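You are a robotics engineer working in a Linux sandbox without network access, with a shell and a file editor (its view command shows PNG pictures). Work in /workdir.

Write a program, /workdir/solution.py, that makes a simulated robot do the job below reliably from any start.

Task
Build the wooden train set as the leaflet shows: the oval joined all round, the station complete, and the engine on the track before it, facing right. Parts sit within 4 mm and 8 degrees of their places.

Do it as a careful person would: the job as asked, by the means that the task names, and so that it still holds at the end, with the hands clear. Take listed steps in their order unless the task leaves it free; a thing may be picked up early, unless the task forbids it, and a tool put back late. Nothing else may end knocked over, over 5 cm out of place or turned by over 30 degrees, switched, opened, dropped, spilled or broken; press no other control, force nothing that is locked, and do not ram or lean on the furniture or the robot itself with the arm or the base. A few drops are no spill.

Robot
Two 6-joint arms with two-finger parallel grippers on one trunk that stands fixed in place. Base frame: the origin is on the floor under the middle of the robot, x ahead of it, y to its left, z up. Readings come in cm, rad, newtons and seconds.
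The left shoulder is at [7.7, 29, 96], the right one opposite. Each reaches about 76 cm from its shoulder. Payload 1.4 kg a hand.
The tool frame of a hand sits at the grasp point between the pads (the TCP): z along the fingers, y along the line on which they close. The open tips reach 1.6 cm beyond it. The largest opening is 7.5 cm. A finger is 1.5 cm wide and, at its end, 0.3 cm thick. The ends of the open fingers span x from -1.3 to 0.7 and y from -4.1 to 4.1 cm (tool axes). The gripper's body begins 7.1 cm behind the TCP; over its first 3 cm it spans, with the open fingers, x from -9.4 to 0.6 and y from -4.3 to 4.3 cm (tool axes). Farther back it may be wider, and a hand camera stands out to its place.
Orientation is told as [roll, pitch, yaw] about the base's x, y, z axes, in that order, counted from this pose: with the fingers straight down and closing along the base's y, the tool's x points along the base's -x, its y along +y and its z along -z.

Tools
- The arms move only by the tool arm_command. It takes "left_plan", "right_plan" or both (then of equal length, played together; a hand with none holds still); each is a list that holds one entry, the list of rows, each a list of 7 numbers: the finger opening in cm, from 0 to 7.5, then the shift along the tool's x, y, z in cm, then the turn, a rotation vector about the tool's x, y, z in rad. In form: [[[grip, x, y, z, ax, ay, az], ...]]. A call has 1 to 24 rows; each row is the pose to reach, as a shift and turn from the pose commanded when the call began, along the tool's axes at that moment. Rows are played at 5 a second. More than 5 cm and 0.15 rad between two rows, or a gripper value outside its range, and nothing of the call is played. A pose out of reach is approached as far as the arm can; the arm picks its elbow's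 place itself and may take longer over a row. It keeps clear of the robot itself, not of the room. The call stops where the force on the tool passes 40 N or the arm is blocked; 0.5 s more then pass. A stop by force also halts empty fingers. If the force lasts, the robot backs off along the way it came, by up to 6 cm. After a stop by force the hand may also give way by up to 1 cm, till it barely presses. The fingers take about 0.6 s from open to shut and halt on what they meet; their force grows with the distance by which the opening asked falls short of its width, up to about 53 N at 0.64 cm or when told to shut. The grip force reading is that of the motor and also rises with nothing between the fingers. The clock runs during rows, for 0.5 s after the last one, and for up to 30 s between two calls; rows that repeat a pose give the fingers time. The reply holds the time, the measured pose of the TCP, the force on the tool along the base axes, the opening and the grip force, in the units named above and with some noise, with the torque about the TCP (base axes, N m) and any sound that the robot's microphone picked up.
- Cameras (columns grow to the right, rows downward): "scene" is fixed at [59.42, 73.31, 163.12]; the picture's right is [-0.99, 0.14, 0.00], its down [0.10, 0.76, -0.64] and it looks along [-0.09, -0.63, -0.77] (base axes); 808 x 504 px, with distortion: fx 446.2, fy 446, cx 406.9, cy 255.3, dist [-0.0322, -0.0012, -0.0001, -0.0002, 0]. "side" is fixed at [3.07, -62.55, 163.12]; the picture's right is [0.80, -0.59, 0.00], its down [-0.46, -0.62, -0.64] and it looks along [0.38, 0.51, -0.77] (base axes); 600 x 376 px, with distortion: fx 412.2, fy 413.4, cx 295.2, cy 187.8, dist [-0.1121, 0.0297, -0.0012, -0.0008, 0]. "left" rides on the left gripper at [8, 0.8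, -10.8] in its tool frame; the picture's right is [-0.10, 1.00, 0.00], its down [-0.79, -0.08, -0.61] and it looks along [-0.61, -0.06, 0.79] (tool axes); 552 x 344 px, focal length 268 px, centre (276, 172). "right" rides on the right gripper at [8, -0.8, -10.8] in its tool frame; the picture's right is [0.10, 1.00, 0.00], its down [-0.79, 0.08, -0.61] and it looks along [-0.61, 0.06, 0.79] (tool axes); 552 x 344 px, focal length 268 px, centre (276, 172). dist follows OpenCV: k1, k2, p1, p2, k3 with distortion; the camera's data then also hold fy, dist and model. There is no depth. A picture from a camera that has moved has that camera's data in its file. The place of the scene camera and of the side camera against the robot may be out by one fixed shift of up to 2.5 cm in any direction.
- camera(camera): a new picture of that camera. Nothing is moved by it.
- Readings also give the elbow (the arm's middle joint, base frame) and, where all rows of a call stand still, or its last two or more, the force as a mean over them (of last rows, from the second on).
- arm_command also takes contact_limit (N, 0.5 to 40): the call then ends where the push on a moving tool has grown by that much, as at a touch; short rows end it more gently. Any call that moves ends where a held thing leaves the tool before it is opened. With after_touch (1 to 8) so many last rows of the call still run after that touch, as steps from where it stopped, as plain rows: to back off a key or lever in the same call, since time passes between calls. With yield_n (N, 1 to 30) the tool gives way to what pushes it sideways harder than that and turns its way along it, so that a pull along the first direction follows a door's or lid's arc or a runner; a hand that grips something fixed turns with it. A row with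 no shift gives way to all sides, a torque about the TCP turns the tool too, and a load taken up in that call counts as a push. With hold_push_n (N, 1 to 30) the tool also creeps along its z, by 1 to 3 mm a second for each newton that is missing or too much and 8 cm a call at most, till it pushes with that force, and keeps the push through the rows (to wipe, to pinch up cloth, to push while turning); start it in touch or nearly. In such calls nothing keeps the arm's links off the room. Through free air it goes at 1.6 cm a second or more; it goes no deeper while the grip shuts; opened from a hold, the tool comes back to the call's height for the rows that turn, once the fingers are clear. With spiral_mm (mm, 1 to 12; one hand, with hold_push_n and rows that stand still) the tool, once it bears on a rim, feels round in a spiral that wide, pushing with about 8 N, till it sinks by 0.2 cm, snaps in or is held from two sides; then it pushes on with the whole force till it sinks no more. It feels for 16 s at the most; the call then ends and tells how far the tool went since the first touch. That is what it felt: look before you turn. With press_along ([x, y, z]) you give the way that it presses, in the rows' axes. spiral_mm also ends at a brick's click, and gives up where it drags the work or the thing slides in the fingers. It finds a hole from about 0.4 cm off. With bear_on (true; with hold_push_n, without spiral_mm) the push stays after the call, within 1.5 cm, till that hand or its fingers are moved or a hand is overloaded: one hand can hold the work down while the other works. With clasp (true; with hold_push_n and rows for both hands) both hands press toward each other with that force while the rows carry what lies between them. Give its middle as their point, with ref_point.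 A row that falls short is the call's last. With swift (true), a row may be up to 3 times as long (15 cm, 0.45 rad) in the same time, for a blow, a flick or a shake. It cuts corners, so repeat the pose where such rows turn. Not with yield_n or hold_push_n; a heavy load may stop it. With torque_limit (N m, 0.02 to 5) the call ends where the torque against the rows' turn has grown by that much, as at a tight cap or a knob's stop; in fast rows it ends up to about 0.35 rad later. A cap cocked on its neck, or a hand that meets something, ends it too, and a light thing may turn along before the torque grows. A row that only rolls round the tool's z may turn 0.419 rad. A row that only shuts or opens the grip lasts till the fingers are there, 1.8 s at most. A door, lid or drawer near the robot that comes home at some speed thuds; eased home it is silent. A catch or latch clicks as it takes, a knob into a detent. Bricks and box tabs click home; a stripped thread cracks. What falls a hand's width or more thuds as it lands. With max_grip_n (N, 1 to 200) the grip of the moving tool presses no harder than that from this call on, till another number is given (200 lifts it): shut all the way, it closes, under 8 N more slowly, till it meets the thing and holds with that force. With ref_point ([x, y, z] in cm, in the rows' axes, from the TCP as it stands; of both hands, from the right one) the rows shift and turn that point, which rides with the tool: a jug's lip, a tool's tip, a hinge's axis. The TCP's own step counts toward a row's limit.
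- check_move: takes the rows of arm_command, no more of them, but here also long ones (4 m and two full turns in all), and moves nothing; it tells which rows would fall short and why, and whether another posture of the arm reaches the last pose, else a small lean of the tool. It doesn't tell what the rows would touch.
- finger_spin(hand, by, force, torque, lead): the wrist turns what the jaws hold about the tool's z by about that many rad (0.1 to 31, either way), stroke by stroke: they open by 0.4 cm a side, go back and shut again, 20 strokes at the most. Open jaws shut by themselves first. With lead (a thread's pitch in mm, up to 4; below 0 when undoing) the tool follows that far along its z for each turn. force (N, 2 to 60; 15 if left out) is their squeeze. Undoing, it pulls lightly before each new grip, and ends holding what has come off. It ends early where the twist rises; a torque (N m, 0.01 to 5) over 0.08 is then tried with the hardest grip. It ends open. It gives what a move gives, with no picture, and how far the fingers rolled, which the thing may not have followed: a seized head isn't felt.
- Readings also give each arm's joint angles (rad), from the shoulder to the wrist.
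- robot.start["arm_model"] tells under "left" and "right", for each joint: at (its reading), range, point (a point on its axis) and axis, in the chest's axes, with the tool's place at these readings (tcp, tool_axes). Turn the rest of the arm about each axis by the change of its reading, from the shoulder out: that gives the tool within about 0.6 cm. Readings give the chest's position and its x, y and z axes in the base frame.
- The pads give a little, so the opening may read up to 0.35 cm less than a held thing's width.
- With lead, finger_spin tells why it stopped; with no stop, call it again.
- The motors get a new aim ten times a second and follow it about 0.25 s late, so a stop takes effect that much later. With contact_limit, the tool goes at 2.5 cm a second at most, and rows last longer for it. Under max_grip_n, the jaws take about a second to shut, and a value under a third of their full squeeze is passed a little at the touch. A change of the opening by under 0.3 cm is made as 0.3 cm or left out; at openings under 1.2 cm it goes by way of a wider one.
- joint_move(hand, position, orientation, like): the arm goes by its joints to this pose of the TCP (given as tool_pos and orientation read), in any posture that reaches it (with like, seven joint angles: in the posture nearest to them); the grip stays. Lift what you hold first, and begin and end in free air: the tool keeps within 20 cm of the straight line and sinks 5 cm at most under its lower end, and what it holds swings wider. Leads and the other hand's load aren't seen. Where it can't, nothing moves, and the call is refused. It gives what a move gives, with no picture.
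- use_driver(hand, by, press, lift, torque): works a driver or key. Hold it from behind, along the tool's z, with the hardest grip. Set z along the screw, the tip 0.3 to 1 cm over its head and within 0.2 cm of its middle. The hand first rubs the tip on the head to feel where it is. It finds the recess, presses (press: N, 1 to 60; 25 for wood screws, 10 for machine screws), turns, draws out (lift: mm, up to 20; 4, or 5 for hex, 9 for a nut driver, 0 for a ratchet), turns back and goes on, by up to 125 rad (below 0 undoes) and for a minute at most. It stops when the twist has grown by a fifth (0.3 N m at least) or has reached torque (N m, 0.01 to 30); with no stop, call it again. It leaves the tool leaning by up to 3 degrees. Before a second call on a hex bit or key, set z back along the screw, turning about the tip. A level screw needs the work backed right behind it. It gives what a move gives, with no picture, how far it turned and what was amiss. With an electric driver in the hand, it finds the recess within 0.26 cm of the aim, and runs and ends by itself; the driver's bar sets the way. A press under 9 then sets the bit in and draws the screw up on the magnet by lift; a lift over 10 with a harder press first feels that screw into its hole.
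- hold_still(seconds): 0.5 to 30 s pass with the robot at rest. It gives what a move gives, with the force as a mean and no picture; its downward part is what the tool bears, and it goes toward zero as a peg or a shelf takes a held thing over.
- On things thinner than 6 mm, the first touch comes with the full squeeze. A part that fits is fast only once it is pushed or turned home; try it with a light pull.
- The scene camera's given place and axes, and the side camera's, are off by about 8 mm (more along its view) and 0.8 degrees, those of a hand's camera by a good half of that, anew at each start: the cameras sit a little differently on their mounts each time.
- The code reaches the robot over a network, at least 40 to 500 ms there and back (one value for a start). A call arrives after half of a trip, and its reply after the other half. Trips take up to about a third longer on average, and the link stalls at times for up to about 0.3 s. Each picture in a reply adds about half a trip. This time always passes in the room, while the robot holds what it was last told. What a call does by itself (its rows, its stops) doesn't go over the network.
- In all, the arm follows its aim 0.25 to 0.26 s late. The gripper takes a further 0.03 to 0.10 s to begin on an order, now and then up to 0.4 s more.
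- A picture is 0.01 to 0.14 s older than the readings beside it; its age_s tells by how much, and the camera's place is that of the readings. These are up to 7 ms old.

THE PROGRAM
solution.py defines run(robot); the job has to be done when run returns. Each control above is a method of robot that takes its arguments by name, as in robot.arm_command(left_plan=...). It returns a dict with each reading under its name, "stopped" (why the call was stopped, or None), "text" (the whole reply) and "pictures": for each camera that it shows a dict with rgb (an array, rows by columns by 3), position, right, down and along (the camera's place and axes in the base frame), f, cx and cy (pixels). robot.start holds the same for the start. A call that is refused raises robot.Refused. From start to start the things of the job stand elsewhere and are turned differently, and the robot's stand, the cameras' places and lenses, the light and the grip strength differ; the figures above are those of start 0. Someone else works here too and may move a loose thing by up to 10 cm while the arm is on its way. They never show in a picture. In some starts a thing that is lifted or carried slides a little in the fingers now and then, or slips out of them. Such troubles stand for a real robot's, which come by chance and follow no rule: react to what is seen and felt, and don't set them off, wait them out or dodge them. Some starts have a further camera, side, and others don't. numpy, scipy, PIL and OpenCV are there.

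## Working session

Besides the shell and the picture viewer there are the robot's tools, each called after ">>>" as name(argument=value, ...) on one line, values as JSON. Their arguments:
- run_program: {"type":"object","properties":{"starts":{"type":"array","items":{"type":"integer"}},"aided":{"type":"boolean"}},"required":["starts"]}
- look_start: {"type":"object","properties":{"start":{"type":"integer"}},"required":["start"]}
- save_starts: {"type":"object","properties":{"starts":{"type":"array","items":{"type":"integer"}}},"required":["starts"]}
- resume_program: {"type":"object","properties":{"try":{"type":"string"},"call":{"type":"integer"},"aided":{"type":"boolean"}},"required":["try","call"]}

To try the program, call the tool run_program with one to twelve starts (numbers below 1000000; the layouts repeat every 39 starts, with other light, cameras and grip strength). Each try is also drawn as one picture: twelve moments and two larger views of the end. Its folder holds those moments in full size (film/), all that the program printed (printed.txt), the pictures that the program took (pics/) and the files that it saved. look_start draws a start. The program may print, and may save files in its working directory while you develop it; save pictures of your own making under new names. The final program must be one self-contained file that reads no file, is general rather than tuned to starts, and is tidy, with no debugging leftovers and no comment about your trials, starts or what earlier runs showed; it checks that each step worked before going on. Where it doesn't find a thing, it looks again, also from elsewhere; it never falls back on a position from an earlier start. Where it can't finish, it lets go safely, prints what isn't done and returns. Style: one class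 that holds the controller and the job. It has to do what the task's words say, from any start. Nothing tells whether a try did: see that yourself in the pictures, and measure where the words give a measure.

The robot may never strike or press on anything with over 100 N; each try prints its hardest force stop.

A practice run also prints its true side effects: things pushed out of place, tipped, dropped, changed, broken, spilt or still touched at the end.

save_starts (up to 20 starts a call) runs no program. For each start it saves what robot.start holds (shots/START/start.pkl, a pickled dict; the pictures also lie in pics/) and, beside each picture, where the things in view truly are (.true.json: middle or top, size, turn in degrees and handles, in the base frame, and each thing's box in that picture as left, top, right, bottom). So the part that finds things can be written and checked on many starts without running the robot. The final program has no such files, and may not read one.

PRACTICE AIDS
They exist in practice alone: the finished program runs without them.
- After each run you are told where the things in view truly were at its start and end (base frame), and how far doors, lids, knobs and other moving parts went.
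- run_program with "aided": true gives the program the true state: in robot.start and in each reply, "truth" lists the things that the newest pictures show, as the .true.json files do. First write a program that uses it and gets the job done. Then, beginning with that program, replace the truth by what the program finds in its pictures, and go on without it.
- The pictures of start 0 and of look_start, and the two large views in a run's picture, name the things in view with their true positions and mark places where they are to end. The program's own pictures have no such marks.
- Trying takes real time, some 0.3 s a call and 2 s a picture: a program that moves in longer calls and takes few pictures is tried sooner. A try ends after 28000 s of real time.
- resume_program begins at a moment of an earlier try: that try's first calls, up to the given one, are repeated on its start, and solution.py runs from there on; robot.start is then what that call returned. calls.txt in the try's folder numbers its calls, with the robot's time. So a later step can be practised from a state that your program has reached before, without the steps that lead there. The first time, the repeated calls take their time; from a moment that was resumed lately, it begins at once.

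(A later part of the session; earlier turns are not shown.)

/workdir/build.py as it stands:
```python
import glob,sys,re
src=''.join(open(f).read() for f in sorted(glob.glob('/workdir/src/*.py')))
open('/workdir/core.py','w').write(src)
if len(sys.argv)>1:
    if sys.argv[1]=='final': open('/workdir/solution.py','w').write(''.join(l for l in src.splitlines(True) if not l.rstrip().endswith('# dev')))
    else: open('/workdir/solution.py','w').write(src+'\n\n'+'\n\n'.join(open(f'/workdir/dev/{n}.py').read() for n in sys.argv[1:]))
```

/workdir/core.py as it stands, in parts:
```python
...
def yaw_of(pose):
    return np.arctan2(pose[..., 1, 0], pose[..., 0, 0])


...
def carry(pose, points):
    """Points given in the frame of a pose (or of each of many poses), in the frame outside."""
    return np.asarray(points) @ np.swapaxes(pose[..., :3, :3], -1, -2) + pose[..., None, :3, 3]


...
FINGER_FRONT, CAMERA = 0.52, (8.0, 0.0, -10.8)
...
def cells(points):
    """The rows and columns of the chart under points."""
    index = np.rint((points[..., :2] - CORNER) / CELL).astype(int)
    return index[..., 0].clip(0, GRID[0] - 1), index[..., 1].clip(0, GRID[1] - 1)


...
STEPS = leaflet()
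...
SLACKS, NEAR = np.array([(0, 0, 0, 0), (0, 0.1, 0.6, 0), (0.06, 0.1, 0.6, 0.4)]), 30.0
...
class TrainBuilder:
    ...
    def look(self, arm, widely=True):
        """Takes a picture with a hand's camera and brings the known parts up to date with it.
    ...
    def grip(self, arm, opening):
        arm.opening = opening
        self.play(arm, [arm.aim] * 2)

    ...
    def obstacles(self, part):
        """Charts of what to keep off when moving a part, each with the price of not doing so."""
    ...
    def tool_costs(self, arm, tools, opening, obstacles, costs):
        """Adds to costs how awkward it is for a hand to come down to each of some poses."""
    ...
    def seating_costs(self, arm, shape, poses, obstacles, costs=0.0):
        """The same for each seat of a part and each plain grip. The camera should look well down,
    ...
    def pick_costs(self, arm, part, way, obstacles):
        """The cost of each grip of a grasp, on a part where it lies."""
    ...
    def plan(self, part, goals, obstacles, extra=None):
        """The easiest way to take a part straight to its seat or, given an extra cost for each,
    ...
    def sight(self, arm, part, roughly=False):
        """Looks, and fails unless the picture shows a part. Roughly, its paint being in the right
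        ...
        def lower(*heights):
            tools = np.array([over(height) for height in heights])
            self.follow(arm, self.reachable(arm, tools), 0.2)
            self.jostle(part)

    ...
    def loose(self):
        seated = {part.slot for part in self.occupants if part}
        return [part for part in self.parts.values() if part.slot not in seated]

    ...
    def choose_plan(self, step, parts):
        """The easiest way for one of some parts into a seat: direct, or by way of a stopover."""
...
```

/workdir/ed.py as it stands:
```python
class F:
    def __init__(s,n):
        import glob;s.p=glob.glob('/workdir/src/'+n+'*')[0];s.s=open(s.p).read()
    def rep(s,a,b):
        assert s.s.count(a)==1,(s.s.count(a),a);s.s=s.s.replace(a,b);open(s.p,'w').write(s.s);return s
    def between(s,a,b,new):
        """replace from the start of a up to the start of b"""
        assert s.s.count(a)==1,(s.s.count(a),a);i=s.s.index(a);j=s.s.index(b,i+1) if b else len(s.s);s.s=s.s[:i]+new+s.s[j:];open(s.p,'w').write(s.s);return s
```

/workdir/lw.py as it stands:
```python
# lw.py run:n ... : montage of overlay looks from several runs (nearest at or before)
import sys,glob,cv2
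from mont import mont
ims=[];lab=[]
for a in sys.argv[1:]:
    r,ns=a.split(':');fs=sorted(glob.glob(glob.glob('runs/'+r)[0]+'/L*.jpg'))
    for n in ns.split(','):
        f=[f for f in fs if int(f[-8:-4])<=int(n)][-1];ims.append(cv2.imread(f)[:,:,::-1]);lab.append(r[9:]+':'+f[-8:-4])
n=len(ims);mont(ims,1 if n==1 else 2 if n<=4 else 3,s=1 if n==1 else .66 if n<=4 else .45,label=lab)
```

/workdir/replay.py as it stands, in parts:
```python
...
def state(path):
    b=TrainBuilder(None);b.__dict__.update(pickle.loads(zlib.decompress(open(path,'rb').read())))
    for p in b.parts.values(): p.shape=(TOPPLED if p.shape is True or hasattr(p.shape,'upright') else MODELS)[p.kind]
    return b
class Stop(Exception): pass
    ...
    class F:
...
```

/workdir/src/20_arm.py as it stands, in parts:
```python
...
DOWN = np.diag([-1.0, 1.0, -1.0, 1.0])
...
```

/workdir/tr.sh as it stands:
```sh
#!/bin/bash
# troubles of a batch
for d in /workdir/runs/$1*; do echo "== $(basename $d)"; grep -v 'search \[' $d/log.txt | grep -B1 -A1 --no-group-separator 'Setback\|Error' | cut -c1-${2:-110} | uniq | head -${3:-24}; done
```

View /workdir/v/a.png

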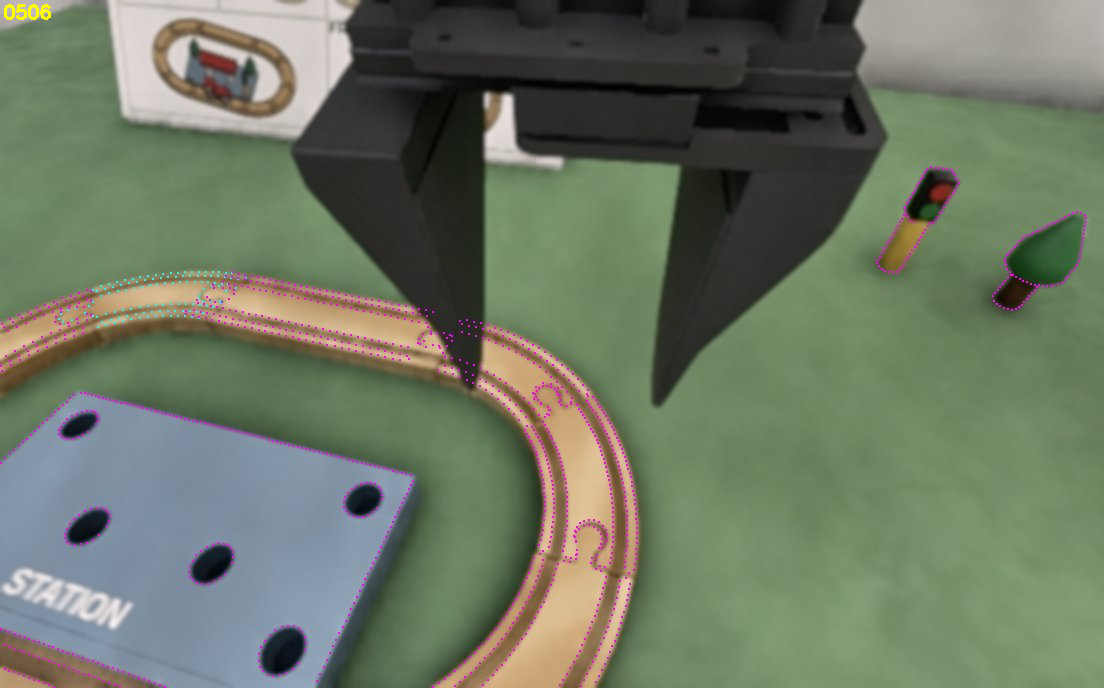

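>>> run_program(starts=[17,18,19,20,21,22])

```text
start 17: the program ran to its end; ended at 750 s after 590 calls; force stops 0; side effects: none; picture: runs/035_start17/film.png
truly, at the start (base frame, cm): toy station middle [44.4, 9.1, 74.9], turned 4.0 degrees; curved track middle [64.7, -16.3, 74.6], turned -14.0 degrees; curved track middle [52.9, -18.3, 74.6], turned -83.0 degrees; curved track middle [41.7, -8.1, 74.6], turned -94.0 degrees; curved track middle [33.3, -5.5, 74.6], turned -66.0 degrees; straight track middle [45.4, -31.0, 74.6], turned -21.0 degrees; curved track middle [62.6, 31.7, 74.6], turned -47.0 degrees; curved track middle [51.9, 43.2, 74.6], turned -95.0 degrees; curved track middle [38.5, 46.4, 74.6], turned 78.0 degrees; curved track middle [37.8, 32.9, 74.6], turned -138.0 degrees; toy engine middle [35.0, 56.9, 76.6], turned -28.0 degrees; roof post middle [63.3, 9.9, 77.0], turned 117.0 degrees; roof post middle [36.1, -38.5, 77.0], turned -156.0 degrees; toy signal middle [63.5, -22.0, 77.5], turned -89.0 degrees; toy tree middle [62.3, 48.7, 77.3], turned -113.0 degrees; toy tree middle [69.8, -32.0, 77.3], turned -30.0 degrees
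truly, at the end (base frame, cm): toy station middle [35.1, 5.6, 74.9], turned -89.0 degrees; curved track middle [31.0, 16.0, 74.6], turned -111.0 degrees; curved track middle [37.3, -10.8, 74.6], turned -21.0 degrees; curved track middle [44.9, -10.2, 74.6], turned 25.0 degrees; curved track middle [49.8, -4.4, 74.6], turned 68.0 degrees; straight track middle [50.4, 7.0, 74.6], turned 91.0 degrees; curved track middle [35.8, 21.7, 74.6], turned -156.0 degrees; curved track middle [43.3, 22.2, 74.6], turned 159.0 degrees; curved track middle [31.8, -5.8, 74.6], turned -67.0 degrees; curved track middle [49.0, 17.4, 74.6], turned 114.0 degrees; toy engine middle [30.4, 5.6, 77.6], turned -88.0 degrees; roof post middle [36.4, 2.7, 77.5], turned 44.0 degrees; roof post middle [36.2, 8.6, 77.5], turned -57.0 degrees; toy signal middle [34.4, -1.9, 78.0], turned -89.0 degrees; toy tree middle [40.1, 13.2, 77.8], turned -13.0 degrees; toy tree middle [40.5, -1.8, 77.8], turned -175.0 degrees
0 retries;  [590 t=750] END sta 0.0/0.0/0, cur 0.7/-0.0/1, cur 2.1/0.1/0, cur 1.4/0.0/0, cur 0.3/0.0/1, str 1.2/0.1/0, cur 1.8/0.0/1, cur 0.7/0.0/0, cur 1.1/-0.0/0, cur 0.6/-0.0/0, eng 2.1/0.9/0, sig 1.7/0.1/1, tre 1.0/-0.0/0, tre 1.4/-0.0/0, pos 1.5/0.0/0, pos 0.3/0.0/0, roo 0.3/0.2/1

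start 18: the program ran to its end; ended at 603 s after 463 calls; force stops 0; side effects: none; picture: runs/035_start18/film.png
truly, at the start (base frame, cm): toy station middle [39.1, -2.5, 74.9], turned 46.0 degrees; curved track middle [59.5, -31.6, 74.6], turned -159.0 degrees; curved track middle [48.1, -28.4, 74.6], turned 74.0 degrees; curved track middle [38.2, -32.0, 74.6], turned -98.0 degrees; curved track middle [25.9, -27.4, 74.6], turned -84.0 degrees; straight track middle [37.5, -45.1, 74.6], turned -7.0 degrees; curved track middle [59.0, 18.6, 74.6], turned -86.0 degrees; curved track middle [46.6, 24.3, 74.6], turned -55.0 degrees; curved track middle [36.9, 24.2, 74.6], turned 83.0 degrees; curved track middle [27.3, 31.9, 74.6], turned -93.0 degrees; toy engine middle [26.9, 40.8, 76.6], turned -2.0 degrees; roof post middle [48.6, -46.6, 77.0], turned 169.0 degrees; roof post middle [53.3, -49.2, 77.0], turned -61.0 degrees; toy signal middle [46.8, -38.3, 77.5], turned -64.0 degrees; toy tree middle [28.5, 51.2, 77.3], turned 163.0 degrees; toy tree middle [54.7, -6.4, 77.3], turned 119.0 degrees
truly, at the end (base frame, cm): toy station middle [32.1, -4.4, 74.9], turned -89.0 degrees; curved track middle [27.9, 6.1, 74.6], turned -112.0 degrees; curved track middle [34.5, -20.7, 74.6], turned -21.0 degrees; curved track middle [28.7, -15.8, 74.6], turned -66.0 degrees; curved track middle [41.9, -20.1, 74.6], turned 24.0 degrees; straight track middle [47.4, -3.0, 74.6], turned 91.0 degrees; curved track middle [32.9, 11.7, 74.6], turned -156.0 degrees; curved track middle [46.8, -14.4, 74.6], turned 69.0 degrees; curved track middle [46.0, 7.4, 74.6], turned 114.0 degrees; curved track middle [40.2, 12.4, 74.6], turned 159.0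 degrees; toy engine middle [27.3, -4.4, 77.6], turned -89.0 degrees; roof post middle [33.2, -1.4, 77.5], turned -108.0 degrees; roof post middle [33.3, -7.4, 77.5], turned 53.0 degrees; toy signal middle [31.4, -11.9, 78.0], turned -88.0 degrees; toy tree middle [37.1, 3.2, 77.8], turned -155.0 degrees; toy tree middle [37.5, -11.8, 77.8], turned 179.0 degrees
1 retries;  [463 t=603] END sta 0.0/0.0/0, cur 0.8/0.1/0, cur 0.8/0.1/0, cur 0.4/-0.0/0, cur 1.3/-0.1/0, str 1.0/-0.1/0, cur 1.6/-0.1/1, cur 1.7/-0.1/0, cur 1.6/-0.0/0, cur 0.7/0.1/1, eng 0.6/0.0/0, sig 1.0/0.1/0, tre 0.5/-0.1/0, tre 1.2/-0.1/0, pos 0.5/0.0/0, pos 0.7/0.0/0, roo 1.1/-0.1/0

start 19: the program ran to its end; ended at 770 s after 531 calls; force stops 0; side effects: none; picture: runs/035_start19/film.png
truly, at the start (base frame, cm): toy station middle [49.6, -0.5, 74.9], turned 51.0 degrees; curved track middle [68.9, -24.5, 74.6], turned 154.0 degrees; curved track middle [54.7, -17.7, 74.6], turned -9.0 degrees; curved track middle [44.3, -23.1, 74.6], turned 92.0 degrees; curved track middle [30.9, -23.5, 74.6], turned -94.0 degrees; straight track middle [36.6, -42.9, 74.6], turned -17.0 degrees; curved track middle [57.0, 44.9, 74.6], turned -96.0 degrees; curved track middle [52.1, 25.6, 74.6], turned 114.0 degrees; curved track middle [43.4, 25.9, 74.6], turned 96.0 degrees; curved track middle [31.9, 24.2, 74.6], turned -73.0 degrees; toy engine middle [34.3, 38.7, 76.6], turned -118.0 degrees; roof post middle [32.5, -6.2, 77.0], turned 6.0 degrees; roof post middle [61.9, -42.0, 77.0], turned -17.0 degrees; toy signal middle [51.4, -41.6, 77.5], turned -117.0 degrees; toy tree middle [57.3, 15.9, 77.3], turned -27.0 degrees; toy tree middle [57.1, -42.4, 77.3], turned -114.0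 degrees
truly, at the end (base frame, cm): toy station middle [34.8, -5.5, 74.9], turned -91.0 degrees; curved track middle [31.0, 5.1, 74.6], turned -112.0 degrees; curved track middle [44.0, -21.6, 74.6], turned 22.0 degrees; curved track middle [36.6, -22.0, 74.6], turned -23.0 degrees; curved track middle [31.1, -16.9, 74.6], turned -69.0 degrees; straight track middle [50.2, -4.7, 74.6], turned 90.0 degrees; curved track middle [36.0, 10.6, 74.6], turned -158.0 degrees; curved track middle [43.5, 10.8, 74.6], turned 156.0 degrees; curved track middle [49.0, 5.7, 74.6], turned 112.0 degrees; curved track middle [49.1, -16.2, 74.6], turned 67.0 degrees; toy engine middle [29.9, -5.5, 77.6], turned -91.0 degrees; roof post middle [36.0, -2.6, 77.5], turned -92.0 degrees; roof post middle [35.9, -8.6, 77.5], turned 85.0 degrees; toy signal middle [33.8, -13.1, 78.0], turned -91.0 degrees; toy tree middle [39.8, -13.0, 77.8], turned -16.0 degrees; toy tree middle [40.0, 1.9, 77.8], turned -41.0 degrees
1 retries;  [531 t=770] END sta 0.0/0.0/0, cur 1.2/0.0/0, cur 1.7/-0.0/0, cur 1.9/0.0/0, cur 1.0/0.0/0, str 1.8/0.0/1, cur 1.5/0.0/1, cur 0.1/0.0/1, cur 1.0/0.1/0, cur 0.2/0.0/1, eng 0.2/0.2/1, sig 1.0/-0.0/1, tre 0.5/-0.1/0, tre 0.7/-0.1/0, pos 0.4/-0.0/0, pos 0.6/0.0/0, roo 1.2/0.3/0

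start 20: the program ran to its end; ended at 746 s after 533 calls; force stops 0; side effects: none; picture: runs/035_start20/film.png
truly, at the start (base frame, cm): toy station middle [44.3, 13.2, 74.9], turned 98.0 degrees; curved track middle [60.7, 1.8, 74.6], turned 79.0 degrees; curved track middle [41.8, -8.5, 74.6], turned 18.0 degrees; curved track middle [46.2, -19.5, 74.6], turned -63.0 degrees; curved track middle [37.2, -21.6, 74.6], turned -99.0 degrees; straight track middle [39.4, -31.0, 74.6], turned 0.0 degrees; curved track middle [61.7, 40.3, 74.6], turned -73.0 degrees; curved track middle [50.5, 39.0, 74.6], turned -70.0 degrees; curved track middle [41.4, 36.1, 74.6], turned 86.0 degrees; curved track middle [31.5, 33.6, 74.6], turned 101.0 degrees; toy engine middle [37.7, 52.3, 76.6], turned 132.0 degrees; roof post middle [54.9, -10.7, 77.0], turned -81.0 degrees; roof post middle [29.7, -37.6, 77.0], turned -134.0 degrees; toy signal middle [63.1, -27.6, 77.5], turned -90.0 degrees; toy tree middle [46.4, 53.8, 77.3], turned -70.0 degrees; toy tree middle [43.7, -42.5, 77.3], turned -10.0 degrees
truly, at the end (base frame, cm): toy station middle [34.8, 6.0, 74.9], turned -90.0 degrees; curved track middle [30.8, 16.5, 74.6], turned -112.0 degrees; curved track middle [36.7, -10.4, 74.6], turned -23.0 degrees; curved track middle [31.2, -5.4, 74.6], turned -68.0 degrees; curved track middle [44.2, -10.1, 74.6], turned 22.0 degrees; straight track middle [50.2, 6.7, 74.6], turned 89.0 degrees; curved track middle [36.0, 22.0, 74.6], turned -158.0 degrees; curved track middle [49.3, -4.7, 74.6], turned 68.0 degrees; curved track middle [43.5, 22.3, 74.6], turned 157.0 degrees; curved track middle [49.0, 17.2, 74.6], turned 113.0 degrees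; toy engine middle [30.0, 6.1, 77.6], turned -90.0 degrees; roof post middle [36.0, 3.0, 77.5], turned -18.0 degrees; roof post middle [36.1, 9.0, 77.5], turned 66.0 degrees; toy signal middle [34.0, -1.5, 78.0], turned -89.0 degrees; toy tree middle [40.0, 13.5, 77.8], turned -99.0 degrees; toy tree middle [40.0, -1.6, 77.8], turned 66.0 degrees
2 retries;  [533 t=745] END sta 0.0/0.0/0, cur 0.7/0.0/0, cur 0.4/0.0/0, cur 0.8/0.1/0, cur 1.0/0.0/0, str 0.4/-0.1/0, cur 0.7/0.0/1, cur 0.4/-0.0/0, cur 0.5/-0.0/0, cur 1.4/-0.0/1, eng 1.3/0.3/1, sig 0.5/0.1/1, tre 0.7/-0.0/0, tre 1.1/-0.1/0, pos 0.4/0.0/0, pos 0.2/-0.0/0, roo 1.0/-0.1/0

start 21: the program ran to its end; ended at 646 s after 531 calls; force stops 0; side effects: none; picture: runs/035_start21/film.png
truly, at the start (base frame, cm): toy station middle [31.1, 9.4, 74.9], turned 177.0 degrees; curved track middle [59.3, -22.0, 74.6], turned -87.0 degrees; curved track middle [43.0, -10.1, 74.6], turned 78.0 degrees; curved track middle [36.0, -22.7, 74.6], turned -92.0 degrees; curved track middle [28.2, -6.3, 74.6], turned -109.0 degrees; straight track middle [30.8, -33.2, 74.6], turned -7.0 degrees; curved track middle [51.9, 19.3, 74.6], turned -85.0 degrees; curved track middle [43.1, 27.6, 74.6], turned -81.0 degrees; curved track middle [33.8, 32.1, 74.6], turned 105.0 degrees; curved track middle [24.6, 33.3, 74.6], turned -97.0 degrees; toy engine middle [28.3, 50.2, 76.6], turned 15.0 degrees; roof post middle [64.2, -6.6, 77.0], turned -143.0 degrees; roof post middle [43.9, -18.2, 77.0], turned 139.0 degrees; toy signal middle [47.5, -19.8, 77.5], turned -70.0 degrees; toy tree middle [43.2, 56.1, 77.3], turned 114.0 degrees; toy tree middle [55.6, -2.6, 77.3], turned -77.0 degrees
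truly, at the end (base frame, cm): toy station middle [30.9, -3.8, 74.9], turned -90.0 degrees; curved track middle [27.0, 6.6, 74.6], turned -112.0 degrees; curved track middle [40.4, -19.9, 74.6], turned 22.0 degrees; curved track middle [33.0, -20.2, 74.6], turned -22.0 degrees; curved track middle [27.4, -15.2, 74.6], turned -68.0 degrees; straight track middle [46.2, -3.0, 74.6], turned 90.0 degrees; curved track middle [39.5, 12.6, 74.6], turned 157.0 degrees; curved track middle [45.0, 7.6, 74.6], turned 113.0 degrees; curved track middle [45.3, -14.4, 74.6], turned 68.0 degrees; curved track middle [32.1, 12.2, 74.6], turned -158.0 degrees; toy engine middle [26.1, -3.9, 77.6], turned -90.0 degrees; roof post middle [32.1, -6.9, 77.5], turned -74.0 degrees; roof post middle [32.1, -0.8, 77.5], turned -151.0 degrees; toy signal middle [30.1, -11.4, 78.0], turned -91.0 degrees; toy tree middle [36.1, 3.7, 77.8], turned -163.0 degrees; toy tree middle [36.1, -11.4, 77.8], turned 156.0 degrees
0 retries;  [531 t=646] END sta 0.0/0.0/0, cur 0.5/0.1/0, cur 1.1/-0.1/0, cur 0.5/-0.1/0, cur 0.9/-0.0/0, str 0.7/0.0/0, cur 1.5/-0.1/0, cur 0.8/0.0/0, cur 0.8/0.0/0, cur 0.3/0.1/0, eng 0.7/-0.0/0, sig 0.7/-0.0/1, tre 1.5/-0.1/0, tre 1.0/-0.0/0, pos 0.8/-0.0/0, pos 0.6/0.0/0, roo 0.7/0.2/0

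start 22: the program ran to its end; ended at 924 s after 617 calls; force stops 0; side effects: none; picture: runs/035_start22/film.png
truly, at the start (base frame, cm): toy station middle [47.0, 6.2, 74.9], turned -17.0 degrees; curved track middle [66.2, -12.9, 74.6], turned 86.0 degrees; curved track middle [58.4, -15.1, 74.6], turned 79.0 degrees; curved track middle [46.6, -25.4, 74.6], turned -95.0 degrees; curved track middle [42.4, -12.1, 74.6], turned -74.0 degrees; straight track middle [55.5, -38.6, 74.6], turned 99.0 degrees; curved track middle [60.8, 43.5, 74.6], turned -6.0 degrees; curved track middle [57.4, 27.3, 74.6], turned -84.0 degrees; curved track middle [48.1, 27.0, 74.6], turned -70.0 degrees; curved track middle [37.1, 25.4, 74.6], turned -86.0 degrees; toy engine middle [47.1, 56.9, 76.6], turned 92.0 degrees; roof post middle [73.6, -15.3, 77.0], turned -158.0 degrees; roof post middle [49.3, -13.8, 77.0], turned 173.0 degrees; toy signal middle [61.2, -37.1, 77.5], turned -106.0 degrees; toy tree middle [40.9, 45.1, 77.3], turned 122.0 degrees; toy tree middle [63.1, -44.8, 77.3], turned 71.0 degrees
truly, at the end (base frame, cm): toy station middle [39.4, -5.7, 74.9], turned -89.0 degrees; curved track middle [35.3, 4.9, 74.6], turned -110.0 degrees; curved track middle [41.9, -21.9, 74.6], turned -21.0 degrees; curved track middle [36.1, -17.1, 74.6], turned -66.0 degrees; curved track middle [49.2, -21.5, 74.6], turned 24.0 degrees; straight track middle [54.8, -4.4, 74.6], turned 92.0 degrees; curved track middle [40.2, 10.5, 74.6], turned -156.0 degrees; curved track middle [53.3, 6.0, 74.6], turned 114.0 degrees; curved track middle [47.7, 11.0, 74.6], turned 159.0 degrees; curved track middle [54.2, -15.8, 74.6], turned 69.0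 degrees; toy engine middle [34.6, -5.7, 77.6], turned -89.0 degrees; roof post middle [40.6, -8.6, 77.5], turned -136.0 degrees; roof post middle [40.5, -2.6, 77.5], turned -25.0 degrees; toy signal middle [38.7, -13.2, 78.0], turned -89.0 degrees; toy tree middle [44.4, 1.9, 77.8], turned 40.0 degrees; toy tree middle [44.7, -13.0, 77.8], turned 84.0 degrees
2 retries;  [617 t=924] END sta 0.0/0.0/0, cur 0.6/0.0/0, cur 1.9/-0.0/1, cur 0.6/-0.0/1, cur 1.6/-0.0/1, str 1.2/0.0/1, cur 1.6/0.0/1, cur 1.1/0.0/0, cur 1.4/0.1/0, cur 0.6/0.0/2, eng 0.9/0.2/0, sig 0.8/-0.0/0, tre 0.5/-0.0/0, tre 0.2/0.0/0, pos 0.9/0.0/0, pos 0.3/0.0/0, roo 1.7/0.3/1
```

```bash
cd /workdir; ls runs/035_start17 | grep -v '^[KLS]0'; ls runs/035_start17/film; ./tr.sh 035 130 20; cat tr.py | head -20
```

```text
calls.pkl
calls.txt
film
film.png
log.txt
pics
printed.txt
solution.py
00_0s.png
01_23s.png
02_67s.png
03_90s.png
04_125s.png
05_163s.png
06_238s.png
07_304s.png
08_424s.png
09_529s.png
10_687s.png
11_750s.png
== 035_start17
== 035_start18
  [418] hover post r d=[-1.3 -1.3 16.7] rot=[-0.4  0.3 -0. ] q=0.97 w=1.36
Setback: the post is not where it was expected
[423 t=547] step 15 post [33.75 -6.23] 0.18 True 0.0
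== 035_start19
[246 t=336] step 8 curve [58.42 43.73] 3.15 True 0.0
Setback: the curve is not where it was expected
[253 t=349] doubt 8 [48.65 44.44  1.26]
== 035_start20
  [301] grip curve l d=[ 0.1 -1.1 -0.3] rot=[-0.   0.1 -0.1] q=0.95 w=7.18
Setback: the curve is not where it was expected
[307 t=419] step 9 curve [61.49  1.68] 2.33 False 0.0
[449 t=616] step 14 post [ 29.07 -39.72] 0.54 True 0.0
Setback: the post is not where it was expected
[454 t=624] step 14 post [ 29.52 -37.4 ] 0.53 True 0.0
== 035_start21
== 035_start22
  [269] grip curve l d=[-1.  -0.2 -1. ] rot=[ 0.1  0.2 -0. ] q=0.96 w=5.4
Setback: the left arm was stopped: stopped in row 2 (left hand): the held thing left the tool; the commanded pose is now the measu
[273 t=404] lost curve [47.1  27.46  0.  ]
[497 t=729] touch up 6 1.44
Setback: the curve is not where it was expected
[503 t=742] step 14 post [ 48.97 -13.69] 0.52 True 0.0
import json,glob,numpy as np
def truth(s):
    T=[]
    for f in sorted(glob.glob(f'/workdir/shots/{s}/pics/*.true.json')):
        for t in json.load(open(f))['things']:
            if not any(t['name']==u['name'] and np.allclose(t['centre'],u['centre']) for u in T): T.append(t)
    return T
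```

View /workdir/runs/035_start17/film.png

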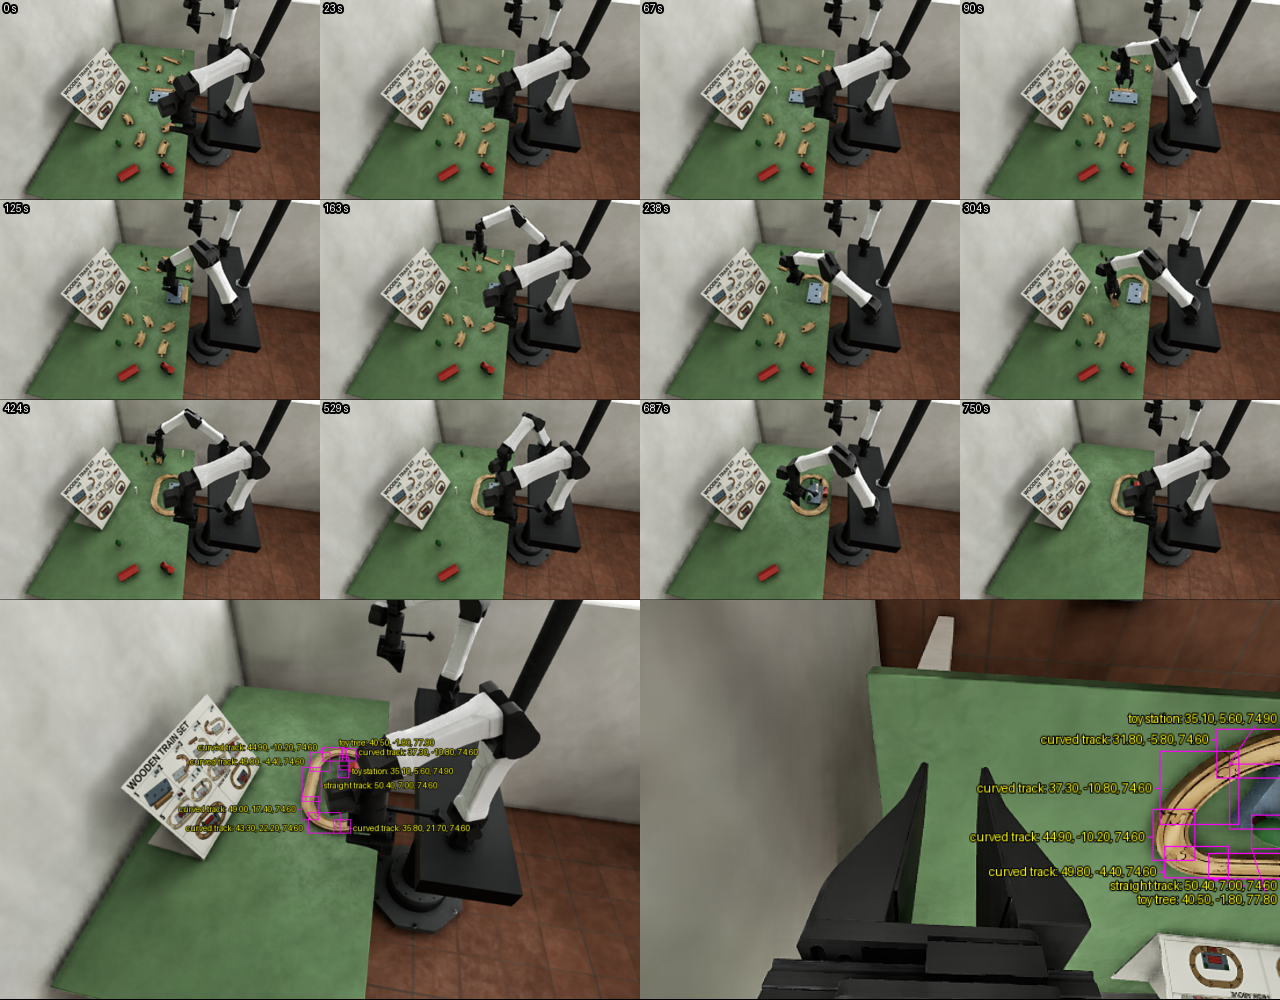

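```bash
cd /workdir && grep -B4 -A6 'Setback' runs/035_start18/log.txt runs/035_start20/log.txt -h| cut -c1-110 | head -30; grep -B3 -A3 'touch up 6' runs/035_start22/log.txt | cut -c1-110; python3 lw.py 035_start18:418,420,423 035_start20:304,307 035_start22:499,501,503 035_start19:250
```

```text
[403 t=523] step 15 post [ 55.57 -47.36] 1.23 True 0.0
  [411] grip post r d=[-1.3  0.1  0.7] rot=[ 0.1  0.2 -0.1] q=0.96 w=2.86
  [414] lifted post r d=[-0.9  0.1  1.2] rot=[-0.2  0.   0. ] q=1.00 w=1.36
  [418] hover post r d=[-1.3 -1.3 16.7] rot=[-0.4  0.3 -0. ] q=0.97 w=1.36
Setback: the post is not where it was expected
[423 t=547] step 15 post [33.75 -6.23] 0.18 True 0.0
  [427] hover post r d=[-1.4 -1.7 17.6] rot=[-0.3  0.1 -0. ] q=1.00 w=1.36
  [429] peck post r d=[-0.4 -0.6  5.8] rot=[-0.1  0.1 -0. ] q=1.00 w=1.36
  [431] peck post r d=[-0.5 -0.7  0.2] rot=[-0.   0.1 -0. ] q=1.00 w=1.36
  [434] after post r d=[-0.2 -0.2 -0. ] rot=[ 0.3 -0.1 -0. ] q=1.00 w=2.48
[434 t=558] step 16 roof [52.98 40.38] 0.8 True 0.0
--
  [292] settle curve l d=[-0.7 -0.2  0.1] rot=[-0.   0.2 -0.1] q=0.93 w=3.98
  [295] after curve l d=[-0.8 -0.   0.1] rot=[ 0.   0.  -0.1] q=0.95 w=5.07
[295 t=403] step 9 curve [60.98  1.36] 7.36 False 0.5
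  [301] grip curve l d=[ 0.1 -1.1 -0.3] rot=[-0.   0.1 -0.1] q=0.95 w=7.18
Setback: the curve is not where it was expected
[307 t=419] step 9 curve [61.49  1.68] 2.33 False 0.0
  [310] down curve l d=[-2.1 -1.1 -1.3] rot=[ 0.   0.  -0.2] q=0.95 w=3.9
[313 t=427] step 9 curve [48.84 30.45] 1.51 True 0.0
  [319] grip curve l d=[ 1.1 -0.8  0.1] rot=[ 0.2 -0.2 -0.2] q=1.00 w=5.41
  [322] lifted curve l d=[ 0.8 -0.4  0.2] rot=[ 0.1 -0.3 -0.5] q=0.95 w=3.95
  [326] hover curve l d=[-1.5  2.2 16.4] rot=[0.1 0.5 0.2] q=0.92 w=3.95
--
  [444] peck tree r d=[-1.   0.5  6.4] rot=[0.2 0.1 0. ] q=0.85 w=3.09
  [446] peck tree r d=[-0.7  0.1 -0.5] rot=[0.2 0.2 0. ] q=0.94 w=3.09
  [449] after tree r d=[ 0.1 -0.1 -0. ] rot=[ 0.2 -0.4 -0. ] q=0.76 w=4.19
[449 t=616] step 14 post [ 29.07 -39.72] 0.54 True 0.0
Setback: the post is not where it was expected
[454 t=624] step 14 post [ 29.52 -37.4 ] 0.53 True 0.0
  [492] peck tree r d=[0.2 0.5 7.5] rot=[ 0.2 -0.3  0. ] q=0.64 w=3.08
  [494] peck tree r d=[0.1 0.2 0.2] rot=[ 0.1 -0.2  0. ] q=0.65 w=3.08
  [497] after tree r d=[ 0.1 -0.2 -0. ] rot=[-0.4 -0.2 -0. ] q=0.92 w=4.17
[497 t=729] touch up 6 1.44
Setback: the curve is not where it was expected
[503 t=742] step 14 post [ 48.97 -13.69] 0.52 True 0.0
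  [513] grip post r d=[ 1.2 -0.1 -0.8] rot=[-0.  -0.2  0. ] q=0.93 w=2.88
```

View /workdir/v/a.png

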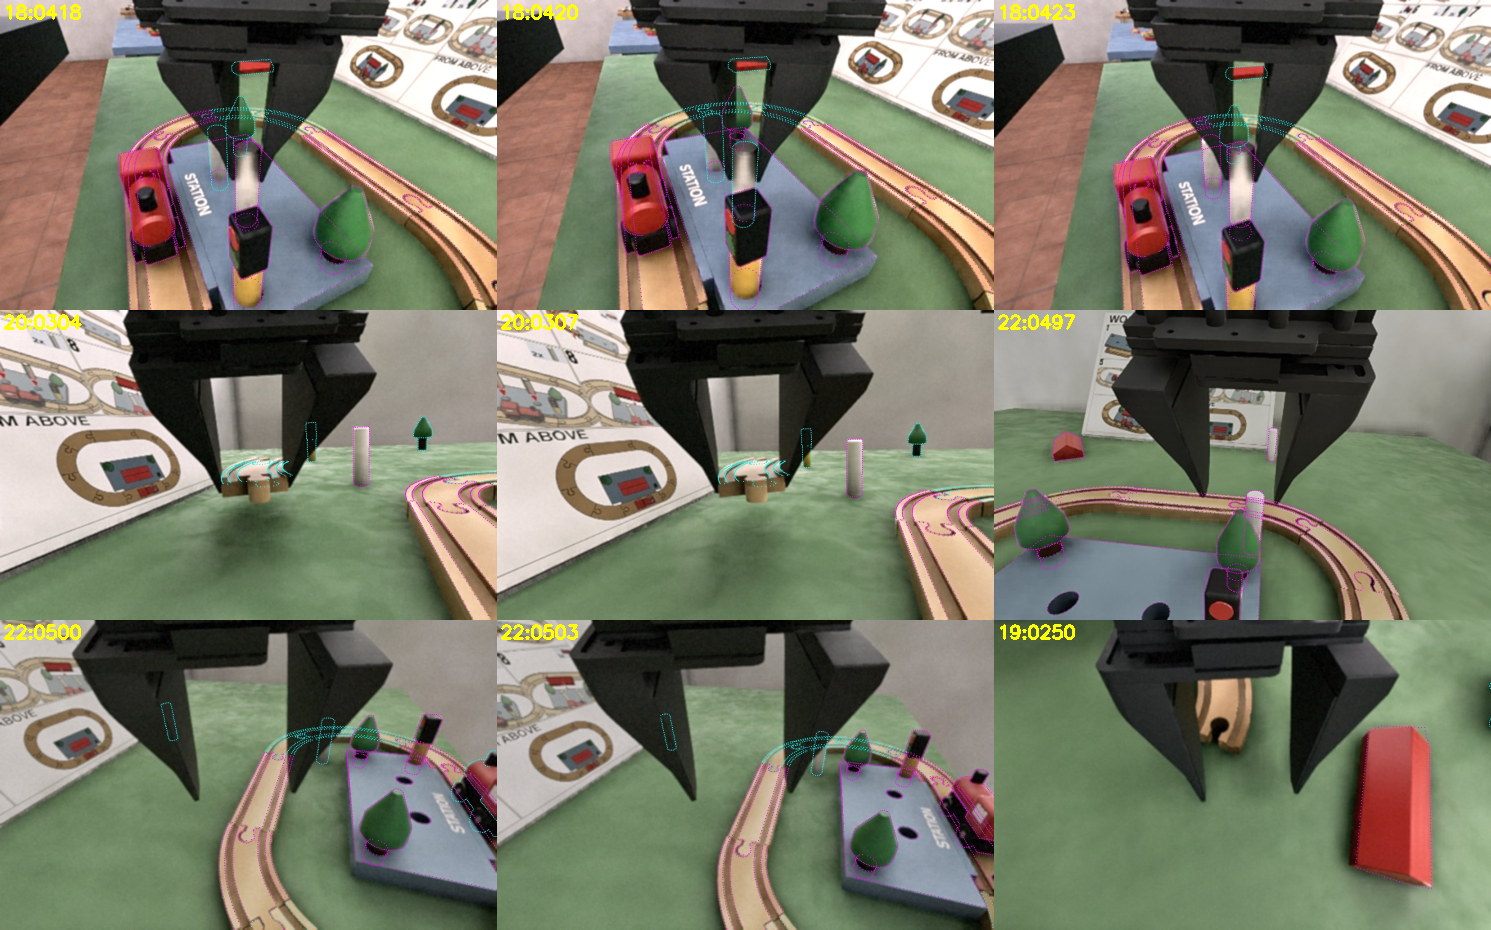

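```bash
cd /workdir && cat > p2.py <<'EOF'
from ed import F
w=F('60')
w.between("    def seating_costs(","    def pick_costs(",'''    def seating_costs(self, arm, shape, poses, obstacles, costs=0.0):
        """The same for each seat of a part and each plain grip. The camera should have a free view
        and look well down, but not straight along a part that stands tall."""
        plain = shape.grasps[0]
        tools = poses[:, None] @ plain.grips
        mouths = poses[:, None, None, :3, 3] + (0, 0, 2.0)
        lines = mouths + np.linspace(0.15, 0.8, 12)[:, None] * (carry(tools, [CAMERA]) - mouths)
        costs = (costs + 2 * (lines[..., 2] < obstacles[0][0][cells(lines)]).any(-1)
                 + 8 * np.maximum(np.arccos(-tools[..., 2, 2].clip(-1, 1)) - 0.4, 0)
                 + 12 * (shape.centre[2] > 2.9) * np.maximum(tools[..., 2, 0], 0))
        return self.tool_costs(arm, tools, plain.opening, obstacles, costs)

''')
w.rep("            self.sight(plan.arm, plan.part, roughly=True)\n","            self.look(plan.arm, False)\n")
w.rep('''            lower(0.35, 0.2, -0.1, -0.4, -0.65)
            self.sight(arm, part)
''','''            lower(0.35, 0.2, -0.1, -0.4, -0.65)
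            self.sight(arm, part, roughly=True)
''')
c=F('50')
c.rep('''        else:
            part.missed = self.looks
''','''        elif not (seated and distance > NEAR and overlap > 0.5):
            part.missed = self.looks
''')
EOF
python3 p2.py && python3 build.py rec log main && cat > t38.py <<'EOF'
from replay import *
b=state('runs/035_start18/S0403.pkl');st=STEPS[15]
for p in b.loose():
    if p.kind==st.kind:
        pl=b.choose_plan(st,[p]);print(p.pose[:3,3],pl.cost,pl.direct,np.degrees(yaw_of(pl.goal@pl.grip@DOWN)),(pl.goal@pl.grip)[2,:3])
EOF
python3 t38.py
```

```text
[ 55.565 -47.36    0.001] 1.2269784710880505 True 93.9184745684053 [-0.342 -0.    -0.94 ]Traceback (most recent call last):
  File "/workdir/t38.py", line 5, in <module>
    pl=b.choose_plan(st,[p]);print(p.pose[:3,3],pl.cost,pl.direct,np.degrees(yaw_of(pl.goal@pl.grip@DOWN)),(pl.goal@pl.grip)[2,:3])
                                                                                    ^^^^^^^
AttributeError: 'types.SimpleNamespace' object has no attribute 'goal'
```

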